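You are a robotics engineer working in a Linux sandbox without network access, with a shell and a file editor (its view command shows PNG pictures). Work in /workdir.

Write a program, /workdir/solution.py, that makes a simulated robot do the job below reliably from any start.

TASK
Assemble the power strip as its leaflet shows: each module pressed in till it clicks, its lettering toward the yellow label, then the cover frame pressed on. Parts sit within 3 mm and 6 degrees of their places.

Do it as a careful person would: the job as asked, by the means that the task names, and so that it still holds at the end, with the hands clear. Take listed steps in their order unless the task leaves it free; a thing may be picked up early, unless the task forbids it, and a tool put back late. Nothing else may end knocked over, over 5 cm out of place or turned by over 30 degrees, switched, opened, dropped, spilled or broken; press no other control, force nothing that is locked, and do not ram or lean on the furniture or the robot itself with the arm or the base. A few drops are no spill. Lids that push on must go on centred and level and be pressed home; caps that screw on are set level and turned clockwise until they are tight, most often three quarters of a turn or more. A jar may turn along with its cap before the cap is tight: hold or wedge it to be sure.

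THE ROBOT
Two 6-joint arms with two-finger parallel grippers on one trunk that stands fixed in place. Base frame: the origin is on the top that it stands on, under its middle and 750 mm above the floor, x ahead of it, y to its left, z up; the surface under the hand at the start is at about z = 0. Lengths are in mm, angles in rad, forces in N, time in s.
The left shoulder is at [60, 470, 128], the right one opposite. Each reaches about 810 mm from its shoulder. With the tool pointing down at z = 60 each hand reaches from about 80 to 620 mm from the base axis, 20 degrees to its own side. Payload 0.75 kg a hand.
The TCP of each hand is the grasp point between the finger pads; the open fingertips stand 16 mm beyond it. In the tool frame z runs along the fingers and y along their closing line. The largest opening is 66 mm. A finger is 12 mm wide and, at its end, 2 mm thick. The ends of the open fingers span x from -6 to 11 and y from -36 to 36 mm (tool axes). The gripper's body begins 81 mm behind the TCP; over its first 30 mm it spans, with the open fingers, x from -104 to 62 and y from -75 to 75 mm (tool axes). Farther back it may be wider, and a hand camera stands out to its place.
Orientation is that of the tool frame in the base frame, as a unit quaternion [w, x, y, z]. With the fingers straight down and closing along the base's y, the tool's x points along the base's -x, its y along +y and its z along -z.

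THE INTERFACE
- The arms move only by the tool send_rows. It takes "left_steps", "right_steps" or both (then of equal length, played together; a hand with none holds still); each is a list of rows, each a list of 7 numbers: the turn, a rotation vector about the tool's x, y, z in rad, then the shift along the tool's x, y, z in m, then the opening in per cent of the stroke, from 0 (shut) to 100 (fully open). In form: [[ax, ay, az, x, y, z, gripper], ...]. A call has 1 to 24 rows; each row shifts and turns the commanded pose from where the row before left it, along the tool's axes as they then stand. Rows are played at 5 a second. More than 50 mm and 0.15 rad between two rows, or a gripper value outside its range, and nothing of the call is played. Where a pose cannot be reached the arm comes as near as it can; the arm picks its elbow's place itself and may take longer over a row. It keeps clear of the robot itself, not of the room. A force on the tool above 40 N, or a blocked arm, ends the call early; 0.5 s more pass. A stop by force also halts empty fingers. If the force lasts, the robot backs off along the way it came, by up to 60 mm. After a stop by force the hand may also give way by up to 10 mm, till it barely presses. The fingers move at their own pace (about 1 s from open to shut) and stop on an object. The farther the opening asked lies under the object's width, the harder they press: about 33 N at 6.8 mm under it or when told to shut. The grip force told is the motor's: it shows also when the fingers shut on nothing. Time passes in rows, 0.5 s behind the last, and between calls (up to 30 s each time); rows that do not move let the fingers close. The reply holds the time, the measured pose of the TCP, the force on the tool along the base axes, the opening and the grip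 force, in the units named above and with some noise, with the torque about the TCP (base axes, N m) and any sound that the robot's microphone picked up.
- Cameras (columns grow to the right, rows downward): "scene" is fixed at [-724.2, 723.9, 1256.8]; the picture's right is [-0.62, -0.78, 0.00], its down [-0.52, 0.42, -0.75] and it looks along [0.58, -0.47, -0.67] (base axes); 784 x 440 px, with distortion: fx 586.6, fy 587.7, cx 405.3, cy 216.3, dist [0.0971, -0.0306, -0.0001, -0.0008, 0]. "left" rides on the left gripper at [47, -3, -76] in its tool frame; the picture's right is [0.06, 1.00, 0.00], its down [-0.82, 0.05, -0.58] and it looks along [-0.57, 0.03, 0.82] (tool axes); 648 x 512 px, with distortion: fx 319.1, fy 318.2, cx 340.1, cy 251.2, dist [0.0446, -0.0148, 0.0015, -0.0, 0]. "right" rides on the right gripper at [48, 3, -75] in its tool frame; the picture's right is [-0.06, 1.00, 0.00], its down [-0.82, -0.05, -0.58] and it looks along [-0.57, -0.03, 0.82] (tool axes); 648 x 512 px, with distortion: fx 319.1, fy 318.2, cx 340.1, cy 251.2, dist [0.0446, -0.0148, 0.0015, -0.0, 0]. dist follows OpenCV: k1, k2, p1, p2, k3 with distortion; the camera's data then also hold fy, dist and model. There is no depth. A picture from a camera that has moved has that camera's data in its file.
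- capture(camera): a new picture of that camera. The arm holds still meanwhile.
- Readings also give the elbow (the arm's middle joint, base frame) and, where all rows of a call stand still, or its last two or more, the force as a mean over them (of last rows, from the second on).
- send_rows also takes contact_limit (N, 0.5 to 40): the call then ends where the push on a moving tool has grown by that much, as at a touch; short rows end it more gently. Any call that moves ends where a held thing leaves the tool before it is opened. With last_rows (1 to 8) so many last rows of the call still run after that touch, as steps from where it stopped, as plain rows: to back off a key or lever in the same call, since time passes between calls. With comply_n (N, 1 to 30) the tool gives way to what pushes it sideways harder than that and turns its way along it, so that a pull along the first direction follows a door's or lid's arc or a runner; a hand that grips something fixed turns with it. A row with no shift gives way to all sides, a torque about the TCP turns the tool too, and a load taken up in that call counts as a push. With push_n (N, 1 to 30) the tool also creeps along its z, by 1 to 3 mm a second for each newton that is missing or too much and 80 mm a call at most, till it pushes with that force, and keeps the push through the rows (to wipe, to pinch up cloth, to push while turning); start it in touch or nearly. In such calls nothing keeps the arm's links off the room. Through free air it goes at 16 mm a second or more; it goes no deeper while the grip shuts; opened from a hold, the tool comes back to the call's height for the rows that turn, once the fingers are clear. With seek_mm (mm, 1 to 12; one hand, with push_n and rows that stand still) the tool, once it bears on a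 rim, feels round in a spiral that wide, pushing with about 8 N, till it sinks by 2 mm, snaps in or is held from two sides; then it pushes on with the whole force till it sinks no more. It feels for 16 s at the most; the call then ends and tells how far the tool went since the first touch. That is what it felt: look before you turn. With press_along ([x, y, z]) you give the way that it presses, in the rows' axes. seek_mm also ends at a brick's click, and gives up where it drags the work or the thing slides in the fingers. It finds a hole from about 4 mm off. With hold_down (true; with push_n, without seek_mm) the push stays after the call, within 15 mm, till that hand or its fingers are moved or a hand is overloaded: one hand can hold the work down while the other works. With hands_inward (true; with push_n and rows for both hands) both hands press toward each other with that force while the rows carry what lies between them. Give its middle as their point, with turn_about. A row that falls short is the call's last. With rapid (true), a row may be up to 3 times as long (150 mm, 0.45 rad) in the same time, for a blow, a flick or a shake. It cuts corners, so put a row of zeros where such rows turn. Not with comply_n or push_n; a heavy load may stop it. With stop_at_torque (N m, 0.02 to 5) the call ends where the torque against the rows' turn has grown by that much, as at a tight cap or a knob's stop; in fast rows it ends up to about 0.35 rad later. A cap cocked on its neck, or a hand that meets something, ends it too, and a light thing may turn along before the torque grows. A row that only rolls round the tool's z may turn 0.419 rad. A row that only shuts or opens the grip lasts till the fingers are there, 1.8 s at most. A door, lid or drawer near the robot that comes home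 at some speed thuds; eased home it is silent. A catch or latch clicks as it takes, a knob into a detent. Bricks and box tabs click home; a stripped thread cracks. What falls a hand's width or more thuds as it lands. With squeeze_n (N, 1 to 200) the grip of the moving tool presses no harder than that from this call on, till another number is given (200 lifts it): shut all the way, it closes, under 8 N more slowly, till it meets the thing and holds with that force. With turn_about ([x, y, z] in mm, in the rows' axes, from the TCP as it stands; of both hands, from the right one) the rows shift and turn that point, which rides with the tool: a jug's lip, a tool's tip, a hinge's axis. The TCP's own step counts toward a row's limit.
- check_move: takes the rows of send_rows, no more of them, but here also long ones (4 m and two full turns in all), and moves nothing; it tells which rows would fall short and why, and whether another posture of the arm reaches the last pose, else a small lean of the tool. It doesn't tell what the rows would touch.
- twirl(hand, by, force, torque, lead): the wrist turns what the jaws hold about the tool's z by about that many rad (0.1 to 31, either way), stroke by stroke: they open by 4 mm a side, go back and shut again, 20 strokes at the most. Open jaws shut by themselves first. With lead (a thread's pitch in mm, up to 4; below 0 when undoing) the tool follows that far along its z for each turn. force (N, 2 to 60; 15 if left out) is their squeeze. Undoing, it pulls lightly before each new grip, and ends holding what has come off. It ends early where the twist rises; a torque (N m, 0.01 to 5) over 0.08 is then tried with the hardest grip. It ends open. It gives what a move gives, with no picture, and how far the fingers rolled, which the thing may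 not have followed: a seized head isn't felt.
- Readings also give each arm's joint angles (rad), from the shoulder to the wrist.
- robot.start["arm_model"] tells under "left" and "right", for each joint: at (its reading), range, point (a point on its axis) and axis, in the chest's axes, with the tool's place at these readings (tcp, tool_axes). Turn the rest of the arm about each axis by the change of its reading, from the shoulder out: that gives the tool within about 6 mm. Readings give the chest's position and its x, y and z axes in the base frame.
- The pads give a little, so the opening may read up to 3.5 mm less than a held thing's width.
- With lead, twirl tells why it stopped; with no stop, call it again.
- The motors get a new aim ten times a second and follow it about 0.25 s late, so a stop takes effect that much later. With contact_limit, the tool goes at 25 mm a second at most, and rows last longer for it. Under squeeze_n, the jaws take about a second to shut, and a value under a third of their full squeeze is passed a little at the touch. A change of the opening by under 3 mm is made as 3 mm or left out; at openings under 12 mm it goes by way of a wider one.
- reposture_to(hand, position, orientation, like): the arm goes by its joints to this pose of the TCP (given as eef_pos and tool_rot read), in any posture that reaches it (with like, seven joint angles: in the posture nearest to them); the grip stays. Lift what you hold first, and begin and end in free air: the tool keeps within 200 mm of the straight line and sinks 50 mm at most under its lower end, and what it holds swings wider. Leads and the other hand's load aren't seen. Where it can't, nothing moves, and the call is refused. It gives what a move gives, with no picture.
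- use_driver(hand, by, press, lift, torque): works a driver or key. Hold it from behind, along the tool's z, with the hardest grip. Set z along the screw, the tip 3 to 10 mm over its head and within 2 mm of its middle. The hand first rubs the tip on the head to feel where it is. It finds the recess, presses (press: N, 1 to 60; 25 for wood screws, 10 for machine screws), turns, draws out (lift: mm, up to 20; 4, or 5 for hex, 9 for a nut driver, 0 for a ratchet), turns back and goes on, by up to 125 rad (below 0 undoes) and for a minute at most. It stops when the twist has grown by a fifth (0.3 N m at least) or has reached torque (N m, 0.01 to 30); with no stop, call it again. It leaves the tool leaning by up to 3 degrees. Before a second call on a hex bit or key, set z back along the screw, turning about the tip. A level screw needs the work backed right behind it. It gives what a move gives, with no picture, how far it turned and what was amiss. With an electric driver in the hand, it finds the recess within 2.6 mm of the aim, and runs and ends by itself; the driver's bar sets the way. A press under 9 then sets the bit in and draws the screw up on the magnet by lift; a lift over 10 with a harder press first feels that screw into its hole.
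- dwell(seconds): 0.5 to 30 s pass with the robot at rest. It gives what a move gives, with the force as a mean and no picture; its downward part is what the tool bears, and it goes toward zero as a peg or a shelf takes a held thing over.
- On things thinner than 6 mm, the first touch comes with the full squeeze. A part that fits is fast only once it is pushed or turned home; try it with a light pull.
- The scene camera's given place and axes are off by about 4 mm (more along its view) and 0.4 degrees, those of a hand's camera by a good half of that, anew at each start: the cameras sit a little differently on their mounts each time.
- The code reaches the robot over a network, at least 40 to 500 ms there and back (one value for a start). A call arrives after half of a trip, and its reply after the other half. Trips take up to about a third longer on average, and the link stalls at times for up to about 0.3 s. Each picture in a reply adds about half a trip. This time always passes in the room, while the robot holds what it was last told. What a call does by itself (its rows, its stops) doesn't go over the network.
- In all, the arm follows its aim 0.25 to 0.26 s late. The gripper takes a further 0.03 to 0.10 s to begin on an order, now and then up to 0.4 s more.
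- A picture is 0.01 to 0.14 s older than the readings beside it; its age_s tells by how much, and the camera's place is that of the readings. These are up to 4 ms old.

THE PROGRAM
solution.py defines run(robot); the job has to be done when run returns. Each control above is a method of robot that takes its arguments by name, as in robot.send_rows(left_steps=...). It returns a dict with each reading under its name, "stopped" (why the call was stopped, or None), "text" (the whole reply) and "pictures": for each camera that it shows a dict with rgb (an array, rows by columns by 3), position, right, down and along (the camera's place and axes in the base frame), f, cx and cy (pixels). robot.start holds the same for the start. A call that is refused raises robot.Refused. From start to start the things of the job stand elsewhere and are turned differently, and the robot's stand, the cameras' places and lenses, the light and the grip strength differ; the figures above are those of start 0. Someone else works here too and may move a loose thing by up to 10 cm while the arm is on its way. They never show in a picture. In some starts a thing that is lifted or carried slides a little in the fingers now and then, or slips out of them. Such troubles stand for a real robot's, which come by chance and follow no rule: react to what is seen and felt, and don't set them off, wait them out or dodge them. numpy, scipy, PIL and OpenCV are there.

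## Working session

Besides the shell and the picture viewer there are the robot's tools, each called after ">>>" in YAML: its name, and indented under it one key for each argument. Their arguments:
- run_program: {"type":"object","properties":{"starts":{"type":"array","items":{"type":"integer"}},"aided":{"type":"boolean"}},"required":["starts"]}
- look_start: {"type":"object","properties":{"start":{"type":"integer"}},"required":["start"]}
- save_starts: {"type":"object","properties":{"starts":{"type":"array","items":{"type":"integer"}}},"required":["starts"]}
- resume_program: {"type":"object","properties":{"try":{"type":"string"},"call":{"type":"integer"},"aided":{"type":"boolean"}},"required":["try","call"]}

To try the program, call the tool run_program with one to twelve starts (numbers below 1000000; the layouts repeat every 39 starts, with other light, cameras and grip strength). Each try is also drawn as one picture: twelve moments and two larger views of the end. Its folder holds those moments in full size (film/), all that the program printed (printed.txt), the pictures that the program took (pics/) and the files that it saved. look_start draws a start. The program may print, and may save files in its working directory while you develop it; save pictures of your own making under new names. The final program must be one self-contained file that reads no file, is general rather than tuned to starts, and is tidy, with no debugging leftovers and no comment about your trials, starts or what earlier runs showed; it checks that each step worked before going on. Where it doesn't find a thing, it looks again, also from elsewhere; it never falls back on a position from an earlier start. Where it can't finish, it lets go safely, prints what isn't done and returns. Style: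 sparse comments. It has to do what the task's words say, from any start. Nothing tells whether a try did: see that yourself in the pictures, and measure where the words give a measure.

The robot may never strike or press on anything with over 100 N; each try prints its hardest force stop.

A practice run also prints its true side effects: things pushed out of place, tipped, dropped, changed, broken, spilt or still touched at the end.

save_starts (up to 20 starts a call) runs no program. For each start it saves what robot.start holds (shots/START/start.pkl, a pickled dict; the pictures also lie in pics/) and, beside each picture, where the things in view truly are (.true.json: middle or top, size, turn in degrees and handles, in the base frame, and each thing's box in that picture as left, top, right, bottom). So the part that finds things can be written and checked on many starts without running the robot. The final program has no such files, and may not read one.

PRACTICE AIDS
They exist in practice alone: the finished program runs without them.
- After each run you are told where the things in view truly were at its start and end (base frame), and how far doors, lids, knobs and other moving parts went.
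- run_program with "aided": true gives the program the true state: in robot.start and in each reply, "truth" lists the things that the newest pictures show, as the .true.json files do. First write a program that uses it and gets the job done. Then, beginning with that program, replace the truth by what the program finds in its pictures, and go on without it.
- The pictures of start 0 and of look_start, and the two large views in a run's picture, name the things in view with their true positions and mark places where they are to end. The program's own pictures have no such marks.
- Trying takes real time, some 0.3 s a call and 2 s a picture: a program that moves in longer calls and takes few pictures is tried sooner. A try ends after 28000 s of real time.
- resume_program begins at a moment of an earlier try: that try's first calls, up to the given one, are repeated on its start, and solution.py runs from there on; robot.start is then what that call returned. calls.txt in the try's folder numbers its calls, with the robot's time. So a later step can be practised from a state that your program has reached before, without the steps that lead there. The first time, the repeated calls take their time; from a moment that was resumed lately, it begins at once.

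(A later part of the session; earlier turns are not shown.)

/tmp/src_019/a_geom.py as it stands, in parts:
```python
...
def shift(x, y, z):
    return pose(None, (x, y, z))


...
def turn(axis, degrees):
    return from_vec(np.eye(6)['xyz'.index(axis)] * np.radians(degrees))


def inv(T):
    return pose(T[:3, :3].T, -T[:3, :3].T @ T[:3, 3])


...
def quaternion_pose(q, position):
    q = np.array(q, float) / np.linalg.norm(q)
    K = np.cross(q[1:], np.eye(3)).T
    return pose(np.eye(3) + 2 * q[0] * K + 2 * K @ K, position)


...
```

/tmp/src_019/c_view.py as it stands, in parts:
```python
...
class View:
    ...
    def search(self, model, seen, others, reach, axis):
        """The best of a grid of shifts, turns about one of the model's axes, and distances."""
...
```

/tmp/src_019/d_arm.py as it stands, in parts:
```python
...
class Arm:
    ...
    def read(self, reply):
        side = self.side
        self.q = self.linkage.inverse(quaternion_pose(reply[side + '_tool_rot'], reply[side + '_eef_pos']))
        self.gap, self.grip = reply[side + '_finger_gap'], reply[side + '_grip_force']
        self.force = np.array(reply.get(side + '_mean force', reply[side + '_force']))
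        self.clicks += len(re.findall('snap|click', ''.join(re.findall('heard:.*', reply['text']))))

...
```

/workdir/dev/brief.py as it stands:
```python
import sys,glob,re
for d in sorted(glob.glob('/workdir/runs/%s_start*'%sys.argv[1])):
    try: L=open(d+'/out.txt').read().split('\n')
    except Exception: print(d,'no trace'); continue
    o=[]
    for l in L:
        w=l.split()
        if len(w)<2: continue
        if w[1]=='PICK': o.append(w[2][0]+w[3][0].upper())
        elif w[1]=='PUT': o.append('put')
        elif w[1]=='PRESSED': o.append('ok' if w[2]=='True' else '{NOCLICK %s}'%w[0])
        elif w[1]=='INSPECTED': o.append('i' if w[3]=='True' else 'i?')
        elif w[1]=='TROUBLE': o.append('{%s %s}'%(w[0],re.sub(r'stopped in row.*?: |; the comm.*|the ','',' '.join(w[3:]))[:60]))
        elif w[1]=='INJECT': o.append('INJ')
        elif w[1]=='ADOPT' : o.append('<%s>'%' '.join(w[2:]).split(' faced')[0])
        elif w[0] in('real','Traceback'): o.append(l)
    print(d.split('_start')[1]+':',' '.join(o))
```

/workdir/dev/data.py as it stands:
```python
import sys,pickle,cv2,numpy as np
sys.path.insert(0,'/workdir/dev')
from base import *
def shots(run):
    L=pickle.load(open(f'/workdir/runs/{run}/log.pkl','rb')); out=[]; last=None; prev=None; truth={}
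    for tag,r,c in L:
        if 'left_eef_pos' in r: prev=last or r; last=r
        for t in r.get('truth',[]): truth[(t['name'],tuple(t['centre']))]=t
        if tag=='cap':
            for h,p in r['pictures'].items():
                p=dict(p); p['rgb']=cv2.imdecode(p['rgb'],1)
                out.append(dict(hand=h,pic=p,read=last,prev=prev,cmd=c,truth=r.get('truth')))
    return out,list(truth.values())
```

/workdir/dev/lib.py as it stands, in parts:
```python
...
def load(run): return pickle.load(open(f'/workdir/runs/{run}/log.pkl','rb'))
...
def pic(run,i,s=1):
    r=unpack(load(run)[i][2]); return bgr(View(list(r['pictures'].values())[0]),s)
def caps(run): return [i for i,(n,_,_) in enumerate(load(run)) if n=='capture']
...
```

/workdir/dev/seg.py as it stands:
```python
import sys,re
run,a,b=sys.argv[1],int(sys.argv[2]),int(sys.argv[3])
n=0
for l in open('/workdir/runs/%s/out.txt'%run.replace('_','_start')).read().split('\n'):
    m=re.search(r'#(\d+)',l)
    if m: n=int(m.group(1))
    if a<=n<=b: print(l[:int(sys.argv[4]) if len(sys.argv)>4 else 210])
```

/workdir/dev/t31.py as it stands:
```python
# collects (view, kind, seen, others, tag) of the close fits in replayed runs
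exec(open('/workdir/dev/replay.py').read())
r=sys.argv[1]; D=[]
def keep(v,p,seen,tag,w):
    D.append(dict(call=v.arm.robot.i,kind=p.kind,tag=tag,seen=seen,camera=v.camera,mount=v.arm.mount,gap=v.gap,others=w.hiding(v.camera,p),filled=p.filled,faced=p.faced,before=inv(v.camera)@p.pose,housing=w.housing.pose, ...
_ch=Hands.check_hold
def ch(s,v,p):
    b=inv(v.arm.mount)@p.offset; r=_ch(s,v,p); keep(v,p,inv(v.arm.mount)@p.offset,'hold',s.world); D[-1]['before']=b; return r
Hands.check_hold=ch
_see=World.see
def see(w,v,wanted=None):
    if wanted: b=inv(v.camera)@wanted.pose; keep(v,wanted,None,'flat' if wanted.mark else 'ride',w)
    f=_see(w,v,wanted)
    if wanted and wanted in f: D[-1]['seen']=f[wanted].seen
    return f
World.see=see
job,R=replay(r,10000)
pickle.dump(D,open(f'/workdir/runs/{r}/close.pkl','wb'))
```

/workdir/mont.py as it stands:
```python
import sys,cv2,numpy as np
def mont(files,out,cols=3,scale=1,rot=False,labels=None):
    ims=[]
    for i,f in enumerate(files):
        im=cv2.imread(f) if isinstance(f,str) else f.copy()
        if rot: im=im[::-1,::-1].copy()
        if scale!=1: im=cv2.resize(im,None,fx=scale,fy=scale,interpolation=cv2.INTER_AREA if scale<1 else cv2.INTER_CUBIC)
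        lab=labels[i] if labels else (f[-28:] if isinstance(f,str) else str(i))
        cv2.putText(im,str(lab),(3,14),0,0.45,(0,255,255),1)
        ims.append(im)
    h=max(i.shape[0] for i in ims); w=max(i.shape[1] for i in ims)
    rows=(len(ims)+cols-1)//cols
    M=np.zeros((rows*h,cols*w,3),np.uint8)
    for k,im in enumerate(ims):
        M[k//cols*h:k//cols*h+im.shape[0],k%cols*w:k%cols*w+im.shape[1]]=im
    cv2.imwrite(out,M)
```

>>> run_program:
  starts: [2,4,13,15,16,17,18,19,20,21,22,23]
  aided: true

```text
start 2: the program ran to its end; ended at 682 s after 348 calls; force stops 0; side effects: none; picture: runs/019_start2/film.png
truly, at the start (base frame, mm): strip housing middle [108.0, -3.0, 15.0], turned 82.0 degrees; white socket module middle [198.0, -34.0, 13.0], turned 97.0 degrees; white socket module middle [274.0, -119.0, 13.0], turned 146.0 degrees; orange charger module middle [445.0, -364.0, 13.0], turned 29.0 degrees; white socket module middle [198.0, 172.0, 13.0], turned 109.0 degrees; blue data module middle [132.0, -337.0, 11.0], turned -175.0 degrees; blue data module middle [240.0, 104.0, 11.0], turned -106.0 degrees; cover frame middle [377.0, -24.0, 6.0], turned -94.0 degrees; power strip leaflet middle [529.0, 100.0, 133.0], turned -90.0 degrees; tea towel middle [446.0, 465.0, 3.0], its own corners [[320.0, 565.0, 1.0], [319.0, 559.0, 3.0], [327.0, 560.0, 4.0], [330.0, 563.0, 7.0]], 26% lying open
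truly, at the end (base frame, mm): strip housing middle [108.0, -3.0, 15.0], turned 82.0 degrees; white socket module middle [94.0, -96.0, 29.0], turned 82.0 degrees; white socket module middle [101.0, -51.0, 29.0], turned 82.0 degrees; orange charger module middle [107.0, -5.0, 29.0], turned 82.0 degrees; white socket module middle [114.0, 41.0, 29.0], turned 82.0 degrees; blue data module middle [122.0, 100.0, 29.0], turned 82.0 degrees; blue data module middle [119.0, 76.0, 29.0], turned 82.0 degrees; cover frame middle [108.0, -3.0, 36.0], turned 82.0 degrees; tea towel middle [446.0, 465.0, 3.0], its own corners [[320.0, 565.0, 1.0], [319.0, 559.0, 3.0], [327.0, 560.0, 4.0], [330.0, 563.0, 7.0]], 26% lying open
The power strip is assembled.

start 4: the program ran to its end; ended at 590 s after 367 calls; force stops 1, the hardest at 40 N; side effects: none; picture: runs/019_start4/film.png
truly, at the start (base frame, mm): strip housing middle [253.0, -29.0, 15.0], turned -81.0 degrees; white socket module middle [119.0, -109.0, 13.0], turned -75.0 degrees; white socket module middle [159.0, -277.0, 13.0], turned -21.0 degrees; orange charger module middle [314.0, -206.0, 13.0], turned 19.0 degrees; white socket module middle [114.0, 0.0, 13.0], turned -60.0 degrees; blue data module middle [376.0, -331.0, 11.0], turned -148.0 degrees; blue data module middle [317.0, 180.0, 11.0], turned 60.0 degrees; cover frame middle [363.0, -14.0, 6.0], turned -88.0 degrees; power strip leaflet middle [529.0, 100.0, 133.0], turned -90.0 degrees
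truly, at the end (base frame, mm): strip housing middle [253.0, -29.0, 15.0], turned -81.0 degrees; white socket module middle [260.0, -73.0, 29.0], turned -81.0 degrees; white socket module middle [245.0, 18.0, 29.0], turned -80.0 degrees; orange charger module middle [252.0, -27.0, 29.0], turned -81.0 degrees; white socket module middle [237.0, 63.0, 29.0], turned -81.0 degrees; blue data module middle [266.0, -108.0, 29.0], turned -81.0 degrees; blue data module middle [270.0, -133.0, 29.0], turned -81.0 degrees; cover frame middle [253.0, -29.0, 36.0], turned -81.0 degrees; tea towel middle [446.0, 465.0, 3.0], its own corners [[320.0, 565.0, 1.0], [319.0, 559.0, 3.0], [327.0, 560.0, 4.0], [330.0, 563.0, 7.0]], 26% lying open
The power strip is assembled.

start 13: the program ran to its end; ended at 615 s after 374 calls; force stops 0; side effects: none; picture: runs/019_start13/film.png
truly, at the start (base frame, mm): strip housing middle [200.0, -48.0, 15.0], turned 54.0 degrees; white socket module middle [349.0, 333.0, 13.0], turned -172.0 degrees; white socket module middle [326.0, -215.0, 13.0], turned -6.0 degrees; orange charger module middle [411.0, -320.0, 13.0], turned 30.0 degrees; white socket module middle [266.0, 243.0, 13.0], turned -176.0 degrees; blue data module middle [209.0, -235.0, 11.0], turned 129.0 degrees; blue data module middle [111.0, 155.0, 11.0], turned 121.0 degrees; cover frame middle [356.0, -13.0, 6.0], turned -90.0 degrees; power strip leaflet middle [523.0, 66.0, 133.0], turned -92.0 degrees; tea towel middle [446.0, 465.0, 3.0], its own corners [[320.0, 565.0, 1.0], [319.0, 559.0, 3.0], [327.0, 560.0, 4.0], [330.0, 563.0, 7.0]], 26% lying open
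truly, at the end (base frame, mm): strip housing middle [200.0, -47.0, 15.0], turned 54.0 degrees; white socket module middle [226.0, -12.0, 29.0], turned 54.0 degrees; white socket module middle [146.0, -124.0, 29.0], turned 54.0 degrees; orange charger module middle [199.0, -49.0, 29.0], turned 54.0 degrees; white socket module middle [172.0, -87.0, 29.0], turned 54.0 degrees; blue data module middle [261.0, 38.0, 29.0], turned 54.0 degrees; blue data module middle [246.0, 17.0, 29.0], turned 54.0 degrees; cover frame middle [200.0, -47.0, 36.0], turned 55.0 degrees; tea towel middle [446.0, 465.0, 3.0], its own corners [[320.0, 565.0, 1.0], [319.0, 559.0, 3.0], [327.0, 560.0, 4.0], [330.0, 563.0, 7.0]], 26% lying open
The power strip is assembled.

start 15: the program ran to its end; ended at 525 s after 343 calls; force stops 0; side effects: none; picture: runs/019_start15/film.png
truly, at the start (base frame, mm): strip housing middle [190.0, -165.0, 15.0], turned -75.0 degrees; white socket module middle [222.0, 86.0, 13.0], turned 12.0 degrees; white socket module middle [222.0, -437.0, 13.0], turned -142.0 degrees; orange charger module middle [364.0, -295.0, 13.0], turned -149.0 degrees; white socket module middle [153.0, 126.0, 13.0], turned -105.0 degrees; blue data module middle [33.0, -86.0, 11.0], turned 118.0 degrees; blue data module middle [214.0, 165.0, 11.0], turned -6.0 degrees; cover frame middle [334.0, -78.0, 6.0], turned -91.0 degrees; power strip leaflet middle [483.0, 42.0, 133.0], turned -89.0 degrees
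truly, at the end (base frame, mm): strip housing middle [190.0, -165.0, 15.0], turned -75.0 degrees; white socket module middle [166.0, -75.0, 29.0], turned -75.0 degrees; white socket module middle [178.0, -119.0, 29.0], turned -75.0 degrees; orange charger module middle [189.0, -164.0, 29.0], turned -75.0 degrees; white socket module middle [201.0, -208.0, 29.0], turned -75.0 degrees; blue data module middle [210.0, -242.0, 29.0], turned -75.0 degrees; blue data module middle [217.0, -266.0, 30.0], turned -75.0 degrees; cover frame middle [190.0, -165.0, 36.0], turned -75.0 degrees; tea towel middle [396.0, 415.0, 3.0], its own corners [[269.0, 515.0, 1.0], [269.0, 509.0, 3.0], [277.0, 510.0, 4.0], [280.0, 513.0, 7.0]], 26% lying open
The power strip is assembled.

start 16: the program ran to its end; ended at 655 s after 342 calls; force stops 1, the hardest at 40 N; side effects: none; picture: runs/019_start16/film.png
truly, at the start (base frame, mm): strip housing middle [278.0, -26.0, 15.0], turned -90.0 degrees; white socket module middle [276.0, 293.0, 13.0], turned -13.0 degrees; white socket module middle [92.0, 2.0, 13.0], turned -103.0 degrees; orange charger module middle [306.0, -224.0, 13.0], turned -124.0 degrees; white socket module middle [179.0, -73.0, 13.0], turned -56.0 degrees; blue data module middle [450.0, -269.0, 11.0], turned 124.0 degrees; blue data module middle [303.0, 156.0, 11.0], turned -18.0 degrees; cover frame middle [370.0, -30.0, 6.0], turned -90.0 degrees; power strip leaflet middle [532.0, 86.0, 133.0], turned -88.0 degrees; tea towel middle [446.0, 465.0, 3.0], its own corners [[320.0, 565.0, 1.0], [319.0, 559.0, 3.0], [327.0, 560.0, 4.0], [330.0, 563.0, 7.0]], 26% lying open
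truly, at the end (base frame, mm): strip housing middle [278.0, -26.0, 15.0], turned -90.0 degrees; white socket module middle [279.0, 68.0, 29.0], turned -91.0 degrees; white socket module middle [278.0, -70.0, 29.0], turned -90.0 degrees; orange charger module middle [278.0, -24.0, 29.0], turned -90.0 degrees; white socket module middle [278.0, 22.0, 29.0], turned -91.0 degrees; blue data module middle [277.0, -105.0, 29.0], turned -90.0 degrees; blue data module middle [277.0, -130.0, 29.0], turned -90.0 degrees; cover frame middle [278.0, -26.0, 36.0], turned -90.0 degrees; tea towel middle [446.0, 465.0, 3.0], its own corners [[320.0, 565.0, 1.0], [319.0, 559.0, 3.0], [327.0, 560.0, 4.0], [330.0, 563.0, 7.0]], 26% lying open
The power strip is assembled.

start 17: the program ran to its end; ended at 748 s after 393 calls; force stops 0; side effects: none; picture: runs/019_start17/film.png
truly, at the start (base frame, mm): strip housing middle [154.0, 55.0, 15.0], turned -114.0 degrees; white socket module middle [248.0, 248.0, 13.0], turned 60.0 degrees; white socket module middle [361.0, -190.0, 13.0], turned 114.0 degrees; orange charger module middle [445.0, -199.0, 13.0], turned 81.0 degrees; white socket module middle [311.0, 322.0, 13.0], turned -109.0 degrees; blue data module middle [190.0, -123.0, 11.0], turned 156.0 degrees; blue data module middle [324.0, 231.0, 11.0], turned 135.0 degrees; cover frame middle [342.0, -1.0, 6.0], turned -83.0 degrees; power strip leaflet middle [522.0, 90.0, 133.0], turned -91.0 degrees; tea towel middle [446.0, 465.0, 3.0], its own corners [[320.0, 565.0, 1.0], [319.0, 559.0, 3.0], [327.0, 560.0, 4.0], [330.0, 563.0, 7.0]], 26% lying open; used paper cup middle [766.0, -126.0, 46.0], turned -111.0 degrees
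truly, at the end (base frame, mm): strip housing middle [154.0, 55.0, 15.0], turned -114.0 degrees; white socket module middle [173.0, 99.0, 29.0], turned -114.0 degrees; white socket module middle [136.0, 15.0, 29.0], turned -114.0 degrees; orange charger module middle [155.0, 57.0, 29.0], turned -114.0 degrees; white socket module middle [192.0, 141.0, 29.0], turned -114.0 degrees; blue data module middle [121.0, -18.0, 29.0], turned -114.0 degrees; blue data module middle [111.0, -40.0, 29.0], turned -114.0 degrees; cover frame middle [154.0, 55.0, 36.0], turned -114.0 degrees; tea towel middle [446.0, 465.0, 3.0], its own corners [[320.0, 565.0, 1.0], [319.0, 559.0, 3.0], [327.0, 560.0, 4.0], [330.0, 563.0, 7.0]], 26% lying open
The power strip is assembled.

start 18: the program ran to its end; ended at 658 s after 368 calls; force stops 0; side effects: none; picture: runs/019_start18/film.png
truly, at the start (base frame, mm): strip housing middle [191.0, 71.0, 15.0], turned 26.0 degrees; white socket module middle [108.0, 277.0, 13.0], turned 61.0 degrees; white socket module middle [189.0, -60.0, 13.0], turned 26.0 degrees; orange charger module middle [450.0, -252.0, 13.0], turned 145.0 degrees; white socket module middle [366.0, 128.0, 13.0], turned 173.0 degrees; blue data module middle [267.0, -187.0, 11.0], turned 151.0 degrees; blue data module middle [273.0, 295.0, 11.0], turned -171.0 degrees; cover frame middle [383.0, -83.0, 6.0], turned -88.0 degrees; tea towel middle [446.0, 465.0, 3.0], its own corners [[320.0, 565.0, 1.0], [319.0, 559.0, 3.0], [327.0, 560.0, 4.0], [330.0, 563.0, 7.0]], 26% lying open; power strip leaflet middle [535.0, 89.0, 133.0], turned -90.0 degrees
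truly, at the end (base frame, mm): strip housing middle [191.0, 71.0, 15.0], turned 26.0 degrees; white socket module middle [230.0, 91.0, 29.0], turned 26.0 degrees; white socket module middle [106.0, 29.0, 29.0], turned 26.0 degrees; orange charger module middle [189.0, 70.0, 29.0], turned 27.0 degrees; white socket module middle [148.0, 50.0, 29.0], turned 26.0 degrees; blue data module middle [284.0, 118.0, 29.0], turned 26.0 degrees; blue data module middle [262.0, 107.0, 29.0], turned 26.0 degrees; cover frame middle [191.0, 71.0, 36.0], turned 26.0 degrees; tea towel middle [446.0, 465.0, 3.0], its own corners [[320.0, 565.0, 1.0], [319.0, 559.0, 3.0], [327.0, 560.0, 4.0], [330.0, 563.0, 7.0]], 26% lying open
The power strip is assembled.

start 19: the program ran to its end; ended at 718 s after 381 calls; force stops 1, the hardest at 40 N; side effects: none; picture: runs/019_start19/film.png
truly, at the start (base frame, mm): strip housing middle [168.0, -128.0, 15.0], turned -92.0 degrees; white socket module middle [187.0, 75.0, 13.0], turned 159.0 degrees; white socket module middle [374.0, -302.0, 13.0], turned -120.0 degrees; white socket module middle [328.0, 105.0, 13.0], turned -3.0 degrees; blue data module middle [282.0, -224.0, 11.0], turned 49.0 degrees; blue data module middle [374.0, 219.0, 11.0], turned 87.0 degrees; cover frame middle [340.0, -59.0, 6.0], turned 69.0 degrees; power strip leaflet middle [527.0, 97.0, 133.0], turned -91.0 degrees
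truly, at the end (base frame, mm): strip housing middle [168.0, -128.0, 15.0], turned -92.0 degrees; white socket module middle [170.0, -80.0, 29.0], turned -92.0 degrees; white socket module middle [166.0, -172.0, 29.0], turned -92.0 degrees; orange charger module middle [168.0, -126.0, 30.0], turned -92.0 degrees; white socket module middle [171.0, -34.0, 29.0], turned -92.0 degrees; blue data module middle [164.0, -232.0, 29.0], turned -92.0 degrees; blue data module middle [165.0, -207.0, 30.0], turned -92.0 degrees; cover frame middle [168.0, -128.0, 36.0], turned -92.0 degrees; tea towel middle [446.0, 465.0, 3.0], its own corners [[320.0, 565.0, 1.0], [319.0, 559.0, 3.0], [327.0, 560.0, 4.0], [330.0, 563.0, 7.0]], 26% lying open
The power strip is assembled.

start 20: the program ran to its end; ended at 609 s after 358 calls; force stops 1, the hardest at 40 N; side effects: none; picture: runs/019_start20/film.png
truly, at the start (base frame, mm): strip housing middle [275.0, 61.0, 15.0], turned -96.0 degrees; white socket module middle [184.0, -18.0, 13.0], turned -94.0 degrees; white socket module middle [456.0, -267.0, 13.0], turned 63.0 degrees; orange charger module middle [115.0, -42.0, 13.0], turned -67.0 degrees; white socket module middle [121.0, 85.0, 13.0], turned -126.0 degrees; blue data module middle [137.0, -113.0, 11.0], turned -32.0 degrees; blue data module middle [197.0, 234.0, 11.0], turned 25.0 degrees; cover frame middle [364.0, 70.0, 6.0], turned -89.0 degrees; power strip leaflet middle [521.0, 178.0, 133.0], turned -90.0 degrees; tea towel middle [446.0, 565.0, 3.0], its own corners [[319.0, 665.0, 1.0], [319.0, 659.0, 3.0], [327.0, 660.0, 4.0], [330.0, 663.0, 7.0]], 26% lying open
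truly, at the end (base frame, mm): strip housing middle [275.0, 61.0, 15.0], turned -96.0 degrees; white socket module middle [284.0, 154.0, 29.0], turned -96.0 degrees; white socket module middle [270.0, 17.0, 29.0], turned -96.0 degrees; orange charger module middle [275.0, 63.0, 29.0], turned -96.0 degrees; white socket module middle [280.0, 109.0, 29.0], turned -96.0 degrees; blue data module middle [264.0, -43.0, 29.0], turned -96.0 degrees; blue data module middle [266.0, -18.0, 29.0], turned -96.0 degrees; cover frame middle [275.0, 61.0, 36.0], turned -96.0 degrees; tea towel middle [446.0, 565.0, 3.0], its own corners [[319.0, 665.0, 1.0], [319.0, 659.0, 3.0], [327.0, 660.0, 4.0], [330.0, 663.0, 7.0]], 26% lying open; power strip leaflet middle [521.0, 178.0, 133.0], turned -90.0 degrees
The power strip is assembled.

start 21: the program ran to its end; ended at 582 s after 354 calls; force stops 1, the hardest at 40 N; side effects: none; picture: runs/019_start21/film.png
truly, at the start (base frame, mm): strip housing middle [165.0, 127.0, 15.0], turned -46.0 degrees; white socket module middle [187.0, 347.0, 13.0], turned 66.0 degrees; white socket module middle [246.0, -28.0, 13.0], turned 12.0 degrees; orange charger module middle [381.0, -19.0, 13.0], turned 169.0 degrees; white socket module middle [269.0, 286.0, 13.0], turned -125.0 degrees; blue data module middle [231.0, -201.0, 11.0], turned 150.0 degrees; blue data module middle [310.0, 471.0, 11.0], turned -28.0 degrees; cover frame middle [374.0, 231.0, 6.0], turned -90.0 degrees; power strip leaflet middle [527.0, 294.0, 133.0], turned -89.0 degrees; tea towel middle [446.0, 665.0, 3.0], its own corners [[319.0, 765.0, 1.0], [319.0, 759.0, 3.0], [327.0, 760.0, 4.0], [330.0, 763.0, 7.0]], 26%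 lying open
truly, at the end (base frame, mm): strip housing middle [165.0, 127.0, 15.0], turned -46.0 degrees; white socket module middle [196.0, 95.0, 29.0], turned -45.0 degrees; white socket module middle [131.0, 161.0, 29.0], turned -45.0 degrees; orange charger module middle [163.0, 128.0, 29.0], turned -46.0 degrees; white socket module middle [99.0, 194.0, 29.0], turned -45.0 degrees; blue data module middle [220.0, 70.0, 29.0], turned -46.0 degrees; blue data module middle [238.0, 52.0, 29.0], turned -46.0 degrees; cover frame middle [165.0, 127.0, 36.0], turned -46.0 degrees; power strip leaflet middle [527.0, 294.0, 133.0], turned -89.0 degrees
The power strip is assembled.

start 22: the program ran to its end; ended at 601 s after 358 calls; force stops 0; side effects: none; picture: runs/019_start22/film.png
truly, at the start (base frame, mm): strip housing middle [273.0, 83.0, 15.0], turned -81.0 degrees; white socket module middle [237.0, 316.0, 13.0], turned -125.0 degrees; white socket module middle [194.0, -128.0, 13.0], turned 1.0 degrees; orange charger module middle [270.0, -109.0, 13.0], turned 146.0 degrees; white socket module middle [366.0, 118.0, 13.0], turned -21.0 degrees; blue data module middle [253.0, -193.0, 11.0], turned -6.0 degrees; blue data module middle [102.0, 124.0, 11.0], turned 148.0 degrees; cover frame middle [480.0, -168.0, 6.0], turned 118.0 degrees; power strip leaflet middle [529.0, 200.0, 133.0], turned -90.0 degrees; tea towel middle [446.0, 565.0, 3.0], its own corners [[320.0, 665.0, 1.0], [319.0, 659.0, 3.0], [327.0, 660.0, 4.0], [330.0, 663.0, 7.0]], 26% lying open
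truly, at the end (base frame, mm): strip housing middle [273.0, 83.0, 15.0], turned -81.0 degrees; white socket module middle [266.0, 131.0, 29.0], turned -81.0 degrees; white socket module middle [280.0, 40.0, 29.0], turned -81.0 degrees; orange charger module middle [273.0, 85.0, 29.0], turned -81.0 degrees; white socket module middle [259.0, 176.0, 29.0], turned -81.0 degrees; blue data module middle [289.0, -20.0, 29.0], turned -81.0 degrees; blue data module middle [285.0, 5.0, 29.0], turned -81.0 degrees; cover frame middle [273.0, 83.0, 36.0], turned -81.0 degrees; power strip leaflet middle [529.0, 200.0, 133.0], turned -90.0 degrees; tea towel middle [446.0, 565.0, 3.0], its own corners [[320.0, 665.0, 1.0], [319.0, 659.0, 3.0], [327.0, 660.0, 4.0], [330.0, 663.0, 7.0]], 26% lying open
The power strip is assembled.

start 23: the program ran to its end; ended at 570 s after 374 calls; force stops 2, the hardest at 40 N; side effects: none; picture: runs/019_start23/film.png
truly, at the start (base frame, mm): strip housing middle [280.0, 122.0, 15.0], turned -95.0 degrees; white socket module middle [181.0, 364.0, 13.0], turned -15.0 degrees; white socket module middle [146.0, -141.0, 13.0], turned -172.0 degrees; orange charger module middle [249.0, -326.0, 13.0], turned -168.0 degrees; white socket module middle [181.0, 61.0, 13.0], turned -173.0 degrees; blue data module middle [91.0, 40.0, 11.0], turned -119.0 degrees; blue data module middle [301.0, 392.0, 11.0], turned 39.0 degrees; cover frame middle [372.0, 73.0, 6.0], turned -88.0 degrees; power strip leaflet middle [529.0, 200.0, 133.0], turned -90.0 degrees; tea towel middle [446.0, 565.0, 3.0], its own corners [[319.0, 665.0, 1.0], [319.0, 659.0, 3.0], [327.0, 660.0, 4.0], [330.0, 663.0, 7.0]], 26%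 lying open
truly, at the end (base frame, mm): strip housing middle [280.0, 122.0, 15.0], turned -95.0 degrees; white socket module middle [276.0, 78.0, 29.0], turned -95.0 degrees; orange charger module middle [281.0, 124.0, 29.0], turned -95.0 degrees; white socket module middle [285.0, 170.0, 29.0], turned -96.0 degrees; blue data module middle [271.0, 18.0, 29.0], turned -95.0 degrees; blue data module middle [273.0, 43.0, 29.0], turned -95.0 degrees; cover frame middle [280.0, 122.0, 36.0], turned -95.0 degrees; power strip leaflet middle [529.0, 200.0, 133.0], turned -90.0 degrees; tea towel middle [446.0, 565.0, 3.0], its own corners [[319.0, 665.0, 1.0], [319.0, 659.0, 3.0], [327.0, 660.0, 4.0], [330.0, 663.0, 7.0]], 26% lying open
The power strip is assembled.
```

```bash
cd /workdir && python dev/brief.py 019
```

```text
13: wR ok wL ok wL ok oR ok i i bL put bL ok bR put bL {#287 blue module is not where it was} <blue [226. 110. 21.] lean 0 up 1> <blue [233. 106. 13.] lean 0 up 2> i bL ok cR ok real 720 cpu 106
15: wL ok wR ok wR {#105 white module is not where it was} <white [143. 203. 13.] lean 0 up 2> wL put wR ok oR ok bR ok bL put bR ok cR ok real 645 cpu 92
16: wL ok wL ok wL put wR ok oR ok i bR ok bL put bR ok cR ok real 687 cpu 97
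17: wL ok wL ok wR ok oR {#161 orange module sits badly in fingers} oR ok i <blue [336. 158. 10.] lean 0 up 0> i bR put bR ok bL put bR put bR ok cR ok real 749 cpu 100
18: wR {#31 white module is not where it was} wL ok wL ok wL ok oR ok i i bL ok bR put bL ok cR ok real 714 cpu 95
19: wL ok wR {#69 white module is not where it was} <white [ 379. -250. 13.] lean 0 up 2> wR ok wR ok oR ok i bL put bR {NOCLICK #250} ok bR put bR put bR ok cR ok real 726 cpu 103
2: wR ok wR ok wL ok oR ok bL put bL ok bR put bL {#259 blue module is not where it was} <blue [323. 245. 13.] lean 0 up 2> bL ok cR ok real 705 cpu 99
20: wL ok wL {#69 white module is not where it was} <white [177. 142. 13.] lean 0 up 2> wL ok wR ok oL ok bL put bR {NOCLICK #262} ok bR ok cL ok real 747 cpu 137
21: wL ok wL ok wL {#105 white module is not where it was} <white [240. 390. 13.] lean 0 up 2> wL ok oL ok i i bR {NOCLICK #242} ok bL put bL ok cL ok real 665 cpu 95
22: wL ok wL ok wR {#108 white module is not where it was} <white [201. -56. 13.] lean 0 up 2> wL ok oR ok i bR put bR ok bR put bR ok cR ok real 700 cpu 97
23: wL ok wL ok wR ok oR ok bL put bL {NOCLICK #244} ok bL put bR {NOCLICK #322} ok cL ok real 702 cpu 101
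4: wL ok wR ok wR ok oR ok i bR put bR {NOCLICK #256} ok bR put bR ok cR ok real 714 cpu 117
```

View /workdir/runs/019_start23/film.png

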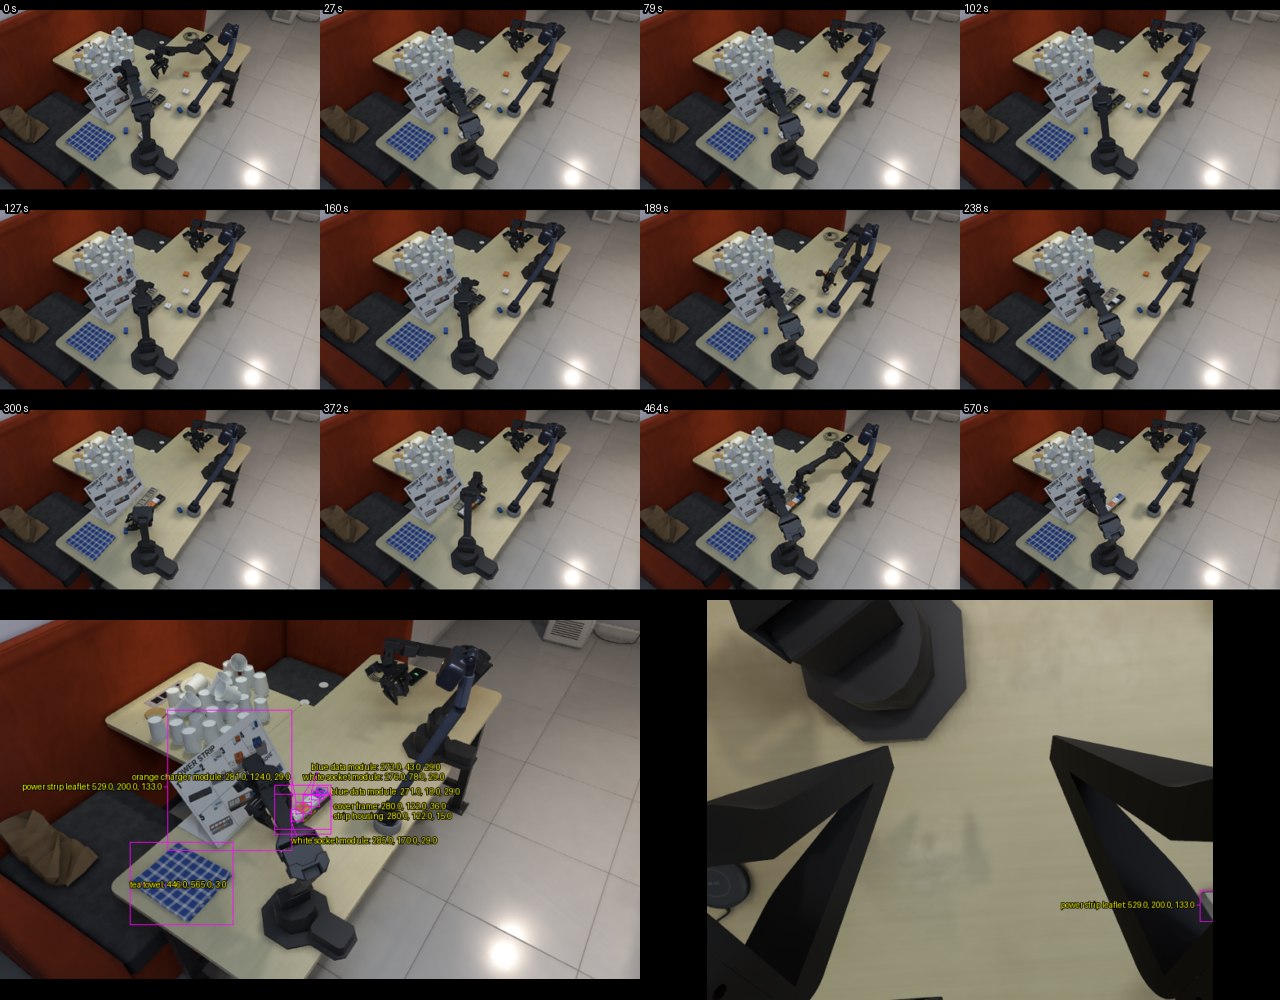

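```bash
cd /workdir && cat > dev/t40.py <<'E'
"press statistics from the logs"
exec(open('/workdir/dev/lib.py').read())
rows=[]
for d in sorted(sum((glob.glob('/workdir/runs/%s_start*'%n) for n in sys.argv[1:]),[])):
    r=d.split('/')[-1]; L=load(r); T=open(d+'/out.txt').read().split('\n')
    H=[t for _,_,rep in L for t in rep.get('truth') or [] if t['name'].startswith('strip')][-1]; H=shift(*H['centre'])@turn('z',H['yaw'])
    if r=='019_start23': print([ (t['centre'],t['yaw']) for _,_,rep in L for t in rep.get('truth') or [] if t['name'].startswith('white') and t['centre'][1]>200 and t['centre'][2]<32][-1])
    for k,l in enumerate(T):
        m=re.search(r'INSERT (\w+)',l)
        if m: kind_=m.group(1)
        m=re.search(r'#(\d+) lodged True \[(.*)\]',l)
        if m: lod=np.array(m.group(2).split(),float); fs=[]
        m=re.search(r'bear (\d+)',l)
        if m: fs.append(int(m.group(1)))
        m=re.search(r'#(\d+) PRESSED (\w+)',l)
        if m:
            i=int(m.group(1))-1; side='left' if 'left_steps' in L[i][1] else 'right'; rep=L[i][2]
            P=inv(H)@quaternion_pose(rep[side+'_tool_rot'],rep[side+'_eef_pos'])
            yaw=np.degrees(np.arctan2(P[1,0],P[0,0])); tilt=np.degrees(np.arcsin(P[2,0]))
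            post=re.search(r'lodged \w+ \[(.*)\]',' \n'.join(T[k:k+4])).group(1) if m.group(2)=='False' else ''
            rows.append((kind_,m.group(2),fs[-1] if fs else 0,r[:3]+r[9:],side[0],yaw,tilt,lod,post))
for kind_ in ['blue','white','orange','cover']:
    R=[x for x in rows if x[0]==kind_]; print(kind_,len(R),'fails',sum(x[1]=='False' for x in R),np.unique([x[2] for x in R],return_counts=True))
    for x in sorted(R,key=lambda x:x[2]):
        if kind_=='blue' or x[1]=='False': print('  ',x[1][0],x[2],x[3],x[4],'xdir %4.0f tilt %3.0f'%x[5:7],x[7],x[8])
E
python dev/t40.py 018 019
```

```text
([289.0, 215.0, 29.0], -95.0)
blue 48 fails 8 (array([18, 22, 26, 29, 32, 34, 36, 38, 42, 46]), array([ 3, 11, 16,  7,  1,  1,  1,  1,  6,  1]))
   T 18 0189 r xdir  -45 tilt   2 [-5.1 -1.9 -1.2  2.2 -1.   9.1] 
   T 18 01919 r xdir  -80 tilt   4 [-5.  -0.3 -0.5 -0.   1.7  5.2] 
   T 18 01923 r xdir  -70 tilt   0 [-4.2 -1.3 -1.   0.7  1.8  2.5] 
   T 22 01812 r xdir  -45 tilt  -2 [-4.6 -2.9 -1.2  1.7 -0.1  8. ] 
   T 22 01814 r xdir   -1 tilt  -2 [-0.6  0.4  0.3  1.  -0.5  9.7] 
   T 22 01913 l xdir  122 tilt  -1 [-0.3 -0.1 -0.1  0.6  0.3  9.7] 
   T 22 01917 r xdir   -7 tilt  -0 [-0.9 -1.2  0.2  0.3  0.5 10.6] 
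   T 22 01917 r xdir   -7 tilt   0 [-0.8 -1.5  0.4  0.5 -0.4 10.6] 
   T 22 0192 l xdir    2 tilt   1 [-0.4 -0.6  0.   0.3 -0.7  9.7] 
   T 22 01920 r xdir  -72 tilt  -2 [-0.2 -0.2 -0.3  0.1  0.5  8.9] 
   T 22 01921 l xdir  107 tilt   3 [ 2.7 -1.  -0.4  0.4 -1.1  4.2] 
   T 22 01922 r xdir   -1 tilt  -2 [-0.2  0.   0.6  0.8  0.5 10.4] 
   T 22 01922 r xdir   -1 tilt  -2 [-0.5 -1.8  0.4  0.6  0.2  9.9] 
   T 22 0194 r xdir  -76 tilt  -1 [-5.9 -1.3 -0.7 -0.1  2.2  1.8] 
   T 26 0181 r xdir    2 tilt   0 [ 1.1 -0.  -0.1 -0.9  0.5  7.7] 
   T 26 01810 r xdir -177 tilt  -3 [-0.3  0.7 -0.6 -0.4 -0.3 10.8] 
   T 26 01811 r xdir   -4 tilt   1 [-1.1 -0.7  0.3 -0.  -0.2  8.9] 
   T 26 01811 r xdir   -4 tilt   0 [-1.2 -0.2  0.4  0.1 -0.2  8.4] 
   T 26 01812 r xdir -120 tilt  -1 [-1.2 -0.2 -0.1  0.1  0.4  8.5] 
   T 26 01814 r xdir   -1 tilt  -2 [-0.1  0.9  0.1  0.2 -0.5  9.3] 
   T 26 0183 l xdir    6 tilt  -4 [-1.  -0.6 -0.2 -0.4  1.2  7.4] 
   T 26 0189 r xdir -121 tilt   1 [-0.8 -0.4 -0.  -0.   0.8  8.8] 
   T 26 01913 l xdir    2 tilt   1 [ 0.9 -0.8 -0.   0.3  0.4  9.8] 
   T 26 01915 r xdir   -2 tilt   2 [ 0.8 -2.3 -0.5  0.6  0.6  9. ] 
   T 26 01916 r xdir -122 tilt   2 [-0.5 -0.3 -0.   0.  -0.1  8.8] 
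   T 26 01916 r xdir   -2 tilt  -0 [-0.4 -2.7  0.1 -0.2 -0.   7.8] 
   T 26 01918 l xdir  150 tilt  -3 [-0.3 -1.3 -0.3  0.3  0.4  9.8] 
   T 26 0192 l xdir    2 tilt   1 [-0.9  0.5  0.1  0.3 -0.5  9.9] 
   T 26 01921 l xdir    2 tilt  -2 [-0.2  2.1  0.3  0.   0.2  9.5] 
   T 26 0194 r xdir -121 tilt   1 [-0.8 -0.5 -0.2  0.3 -0.2  9.1] 
   T 29 01810 r xdir -178 tilt  -2 [-0.8  1.3 -0.6 -0.1  0.1 10.6] 
   T 29 0183 l xdir -173 tilt   4 [-1.8 -1.5 -0.4  0.3 -2.1 10.3] 
   T 29 0188 r xdir    4 tilt   2 [ 0.9 -1.8  0.  -0.5  0.8  8.4] 
   T 29 0188 r xdir -116 tilt  -1 [-1.1 -1.  -0.   1.2  0.2  9. ] 
   T 29 01915 r xdir -122 tilt   0 [-0.6  0.3 -0.1  0.3  0.4  8.5] 
   T 29 01919 r xdir  174 tilt   1 [-0.4  0.3  0.1 -0.3 -0.1  8.5] 
   T 29 01923 l xdir  -71 tilt   0 [ 0.   0.4 -1.4 -0.9  2.9  0.9] 
   T 32 0181 r xdir    2 tilt   1 [-1.7 -0.7 -1.1  0.1  0.3 10.8] 
   T 34 01918 l xdir    0 tilt   3 [-0.8 -0.2 -0.  -0.6 -1.   7.9] 
   T 36 01920 r xdir  -72 tilt  -2 [ 3.3  1.2 -0.4  0.2 -0.   6.7] 
   F 38 01923 r xdir    5 tilt   1 [ 0.4 -2.8 -0.2  0.7  0.3  9.2] -4.2 -1.3 -1.   0.7  1.8  2.5
   F 42 01812 r xdir   -0 tilt  -1 [ 0.7 -2.6  0.  -0.3  1.1  7.7] -4.6 -2.9 -1.2  1.7 -0.1  8. 
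   F 42 01919 r xdir   -5 tilt  -1 [ 1.3  1.5  0.3 -0.1  0.7  9.7] -5.  -0.3 -0.5 -0.   1.7  5.2
   F 42 01920 r xdir    2 tilt  -0 [ 2.9 -2.3 -0.1 -0.4  0.4  8. ]  3.3  1.2 -0.4  0.2 -0.   6.7
   F 42 01921 l xdir -179 tilt   1 [-2.1  3.6 -0.5  0.1 -0.1 10.4]  2.7 -1.  -0.4  0.4 -1.1  4.2
   F 42 01923 l xdir    5 tilt   1 [ 2.3 -0.4 -0.5  0.2  0.  10.3]  0.   0.4 -1.4 -0.9  2.9  0.9
   F 42 0194 r xdir   -2 tilt  -2 [ 2.1 -2.5 -0.3 -0.6  1.   7.7] -5.9 -1.3 -0.7 -0.1  2.2  1.8
   F 46 0189 r xdir   -1 tilt   1 [ 1.3 -2.3 -0.1 -0.4  0.4  7.3] -5.1 -1.9 -1.2  2.2 -1.   9.1
white 62 fails 2 (array([18, 22, 26, 29, 32, 34, 36, 38, 46]), array([ 2,  4, 16, 17, 15,  2,  2,  3,  1]))
   F 38 01810 l xdir   -6 tilt  -1 [-0.3  0.3  0.1  0.2 -0.3 10.5]  1.7 -2.1  0.2  0.1 -1.4  4.5
   F 46 01812 l xdir -180 tilt   0 [ 0.3  0.6 -0.   0.1  0.  10.2] -2.  -0.1  0.4 -0.6  1.6  3.4
orange 20 fails 0 (array([18, 22, 26, 29, 32, 34, 42]), array([1, 1, 5, 5, 5, 2, 1]))
cover 20 fails 0 (array([22, 26, 29]), array([ 2, 15,  3]))
```

```bash
cd /workdir && python dev/seg.py 019_13 272 312 190; echo; python dev/seg.py 019_17 146 172 190;  echo; python dev/seg.py 019_17 190 215 190; echo; python dev/seg.py 019_18 24 42 190
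```

```text
   #274 hold True [-0.3  0.6  0.   1.5  0.3  0.1] gap 40.8 rel [  56.7  -75.8   58.1 -145.  -112.1   47.6] ('bl', 210, -235, 62, -150, 90)
#274 PUT blue [230. 160.  13.] tilt 44.0
   #277 hold True [-0.1  0.5  0.1 -0.1  0.  -0. ] gap 40.8 rel [  -0.    -1.  -174.2  181.1  101.5   38.5] ('bl', 219, 155, 51, -119, 1)
#283 PICK blue left [230. 160.  13.] tilt 0.0 faced True
   #287 see 
#287 TROUBLE Failed the blue module is not where it was
#288 FIND blue
   #291 see c0.85
   #291 ADOPT blue [226. 110.  21.] lean 0 up 1 faced False ['0.57'] ('bl', 230, 102, 13, -120, 0)
   #291 search 1 missing []
   #295 see h0.70
   #295 ADOPT blue [233. 106.  13.] lean 0 up 2 faced True ['0.88'] ('bl', 230, 102, 13, -120, 0)
   #295 search 1 missing []
#295 INSPECTED blue True
#295 PICK blue left [233. 106.  13.] tilt 12.0 faced True
   #298 see h0.58 b0.78
   #300 see h0.63 b0.79
   #306 hold True [ 0.1 -0.1  0.1  0.4  0.2 -0.1] gap 40.8 rel [  -0.3   -0.2 -174.5  137.7   62.9   44. ] ('bl', 230, 102, 59, -120, 0)
#306 INSERT blue 5 tilt 12.0
   #310 hold True [-0.3 -0.  -0.1 -0.4 -0.2  0.3] gap 40.8 rel [ -0.4  -0.2  -0.3 104.8  -1.   64.2] ('bl', 262, 37, 79, 54, 1)
   #310 see h0.81 c0.74

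   #147 see o0.88
   #149 see o0.91
   #155 hold True [ 0.5  0.1  0.  -1.5  0.8 -5.5] gap 40.8 rel [   0.5   -1.2 -165.2  116.5  371.7   38.3] ('or', 445, -199, 13, 81, 0)
#161 TROUBLE Failed the orange module sits badly in the fingers
#162 PICK orange right [ 449. -202.   13.] tilt 0.0 faced True
   #167 see o0.90
   #169 see o0.85

   #190 see h0.86 o0.89
   #190 lodged True [-0.4  3.1 -0.4  0.9  0.5  9.4]
   bear 14 F [ 2.  9. 15.] z 62.3
   bear 18 F [ 0.  2. 15.] z 62.1
   bear 22 F [-2. -7. 18.] z 61.6
   #201 r None ['heard: snap'] F [-1.62 -6.26 21.45] z 57.5
   bear 26 F [-2. -6. 21.] z 57.5
#202 PRESSED True
   #207 see b0.74
   #211 see h0.67 b0.80
#211 INSPECTED blue True
   #215 see c0.81
   #215 ADOPT blue [336. 158.  10.] lean 0 up 0 faced False ['0.63'] ('bl', 328, 160, 11, 139, 90)
   #215 search 1 missing []

   #28 search 10 missing []
#28 PICK white right [188. -60.  13.] tilt 0.0 faced True
   #31 see c0.75 w0.86
#31 TROUBLE Failed the white module is not where it was
#32 FIND white
   #35 see h0.74 c0.87 w0.73 b0.67
   #35 search 1 missing []
#35 PICK white left [257.  -9.  13.] tilt 0.0 faced True
   #39 see h0.73 c0.74 w0.91 w0.65
   #41 see c0.72 w0.79 w0.63
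```

```bash
cd /workdir && cat > /tmp/m.py <<'E'
exec(open('/workdir/dev/lib.py').read())
S=[('019_start13',i) for i in caps('019_start13') if 275<=i<=298]+[('019_start17',i) for i in caps('019_start17') if 148<=i<=162]
mont([pic(r,i,.7) for r,i in S],'/workdir/v/a.png',4,1,labels=[f'{r[9:]}#{i}' for r,i in S])
E
python /tmp/m.py
```

```text
(no output)
```

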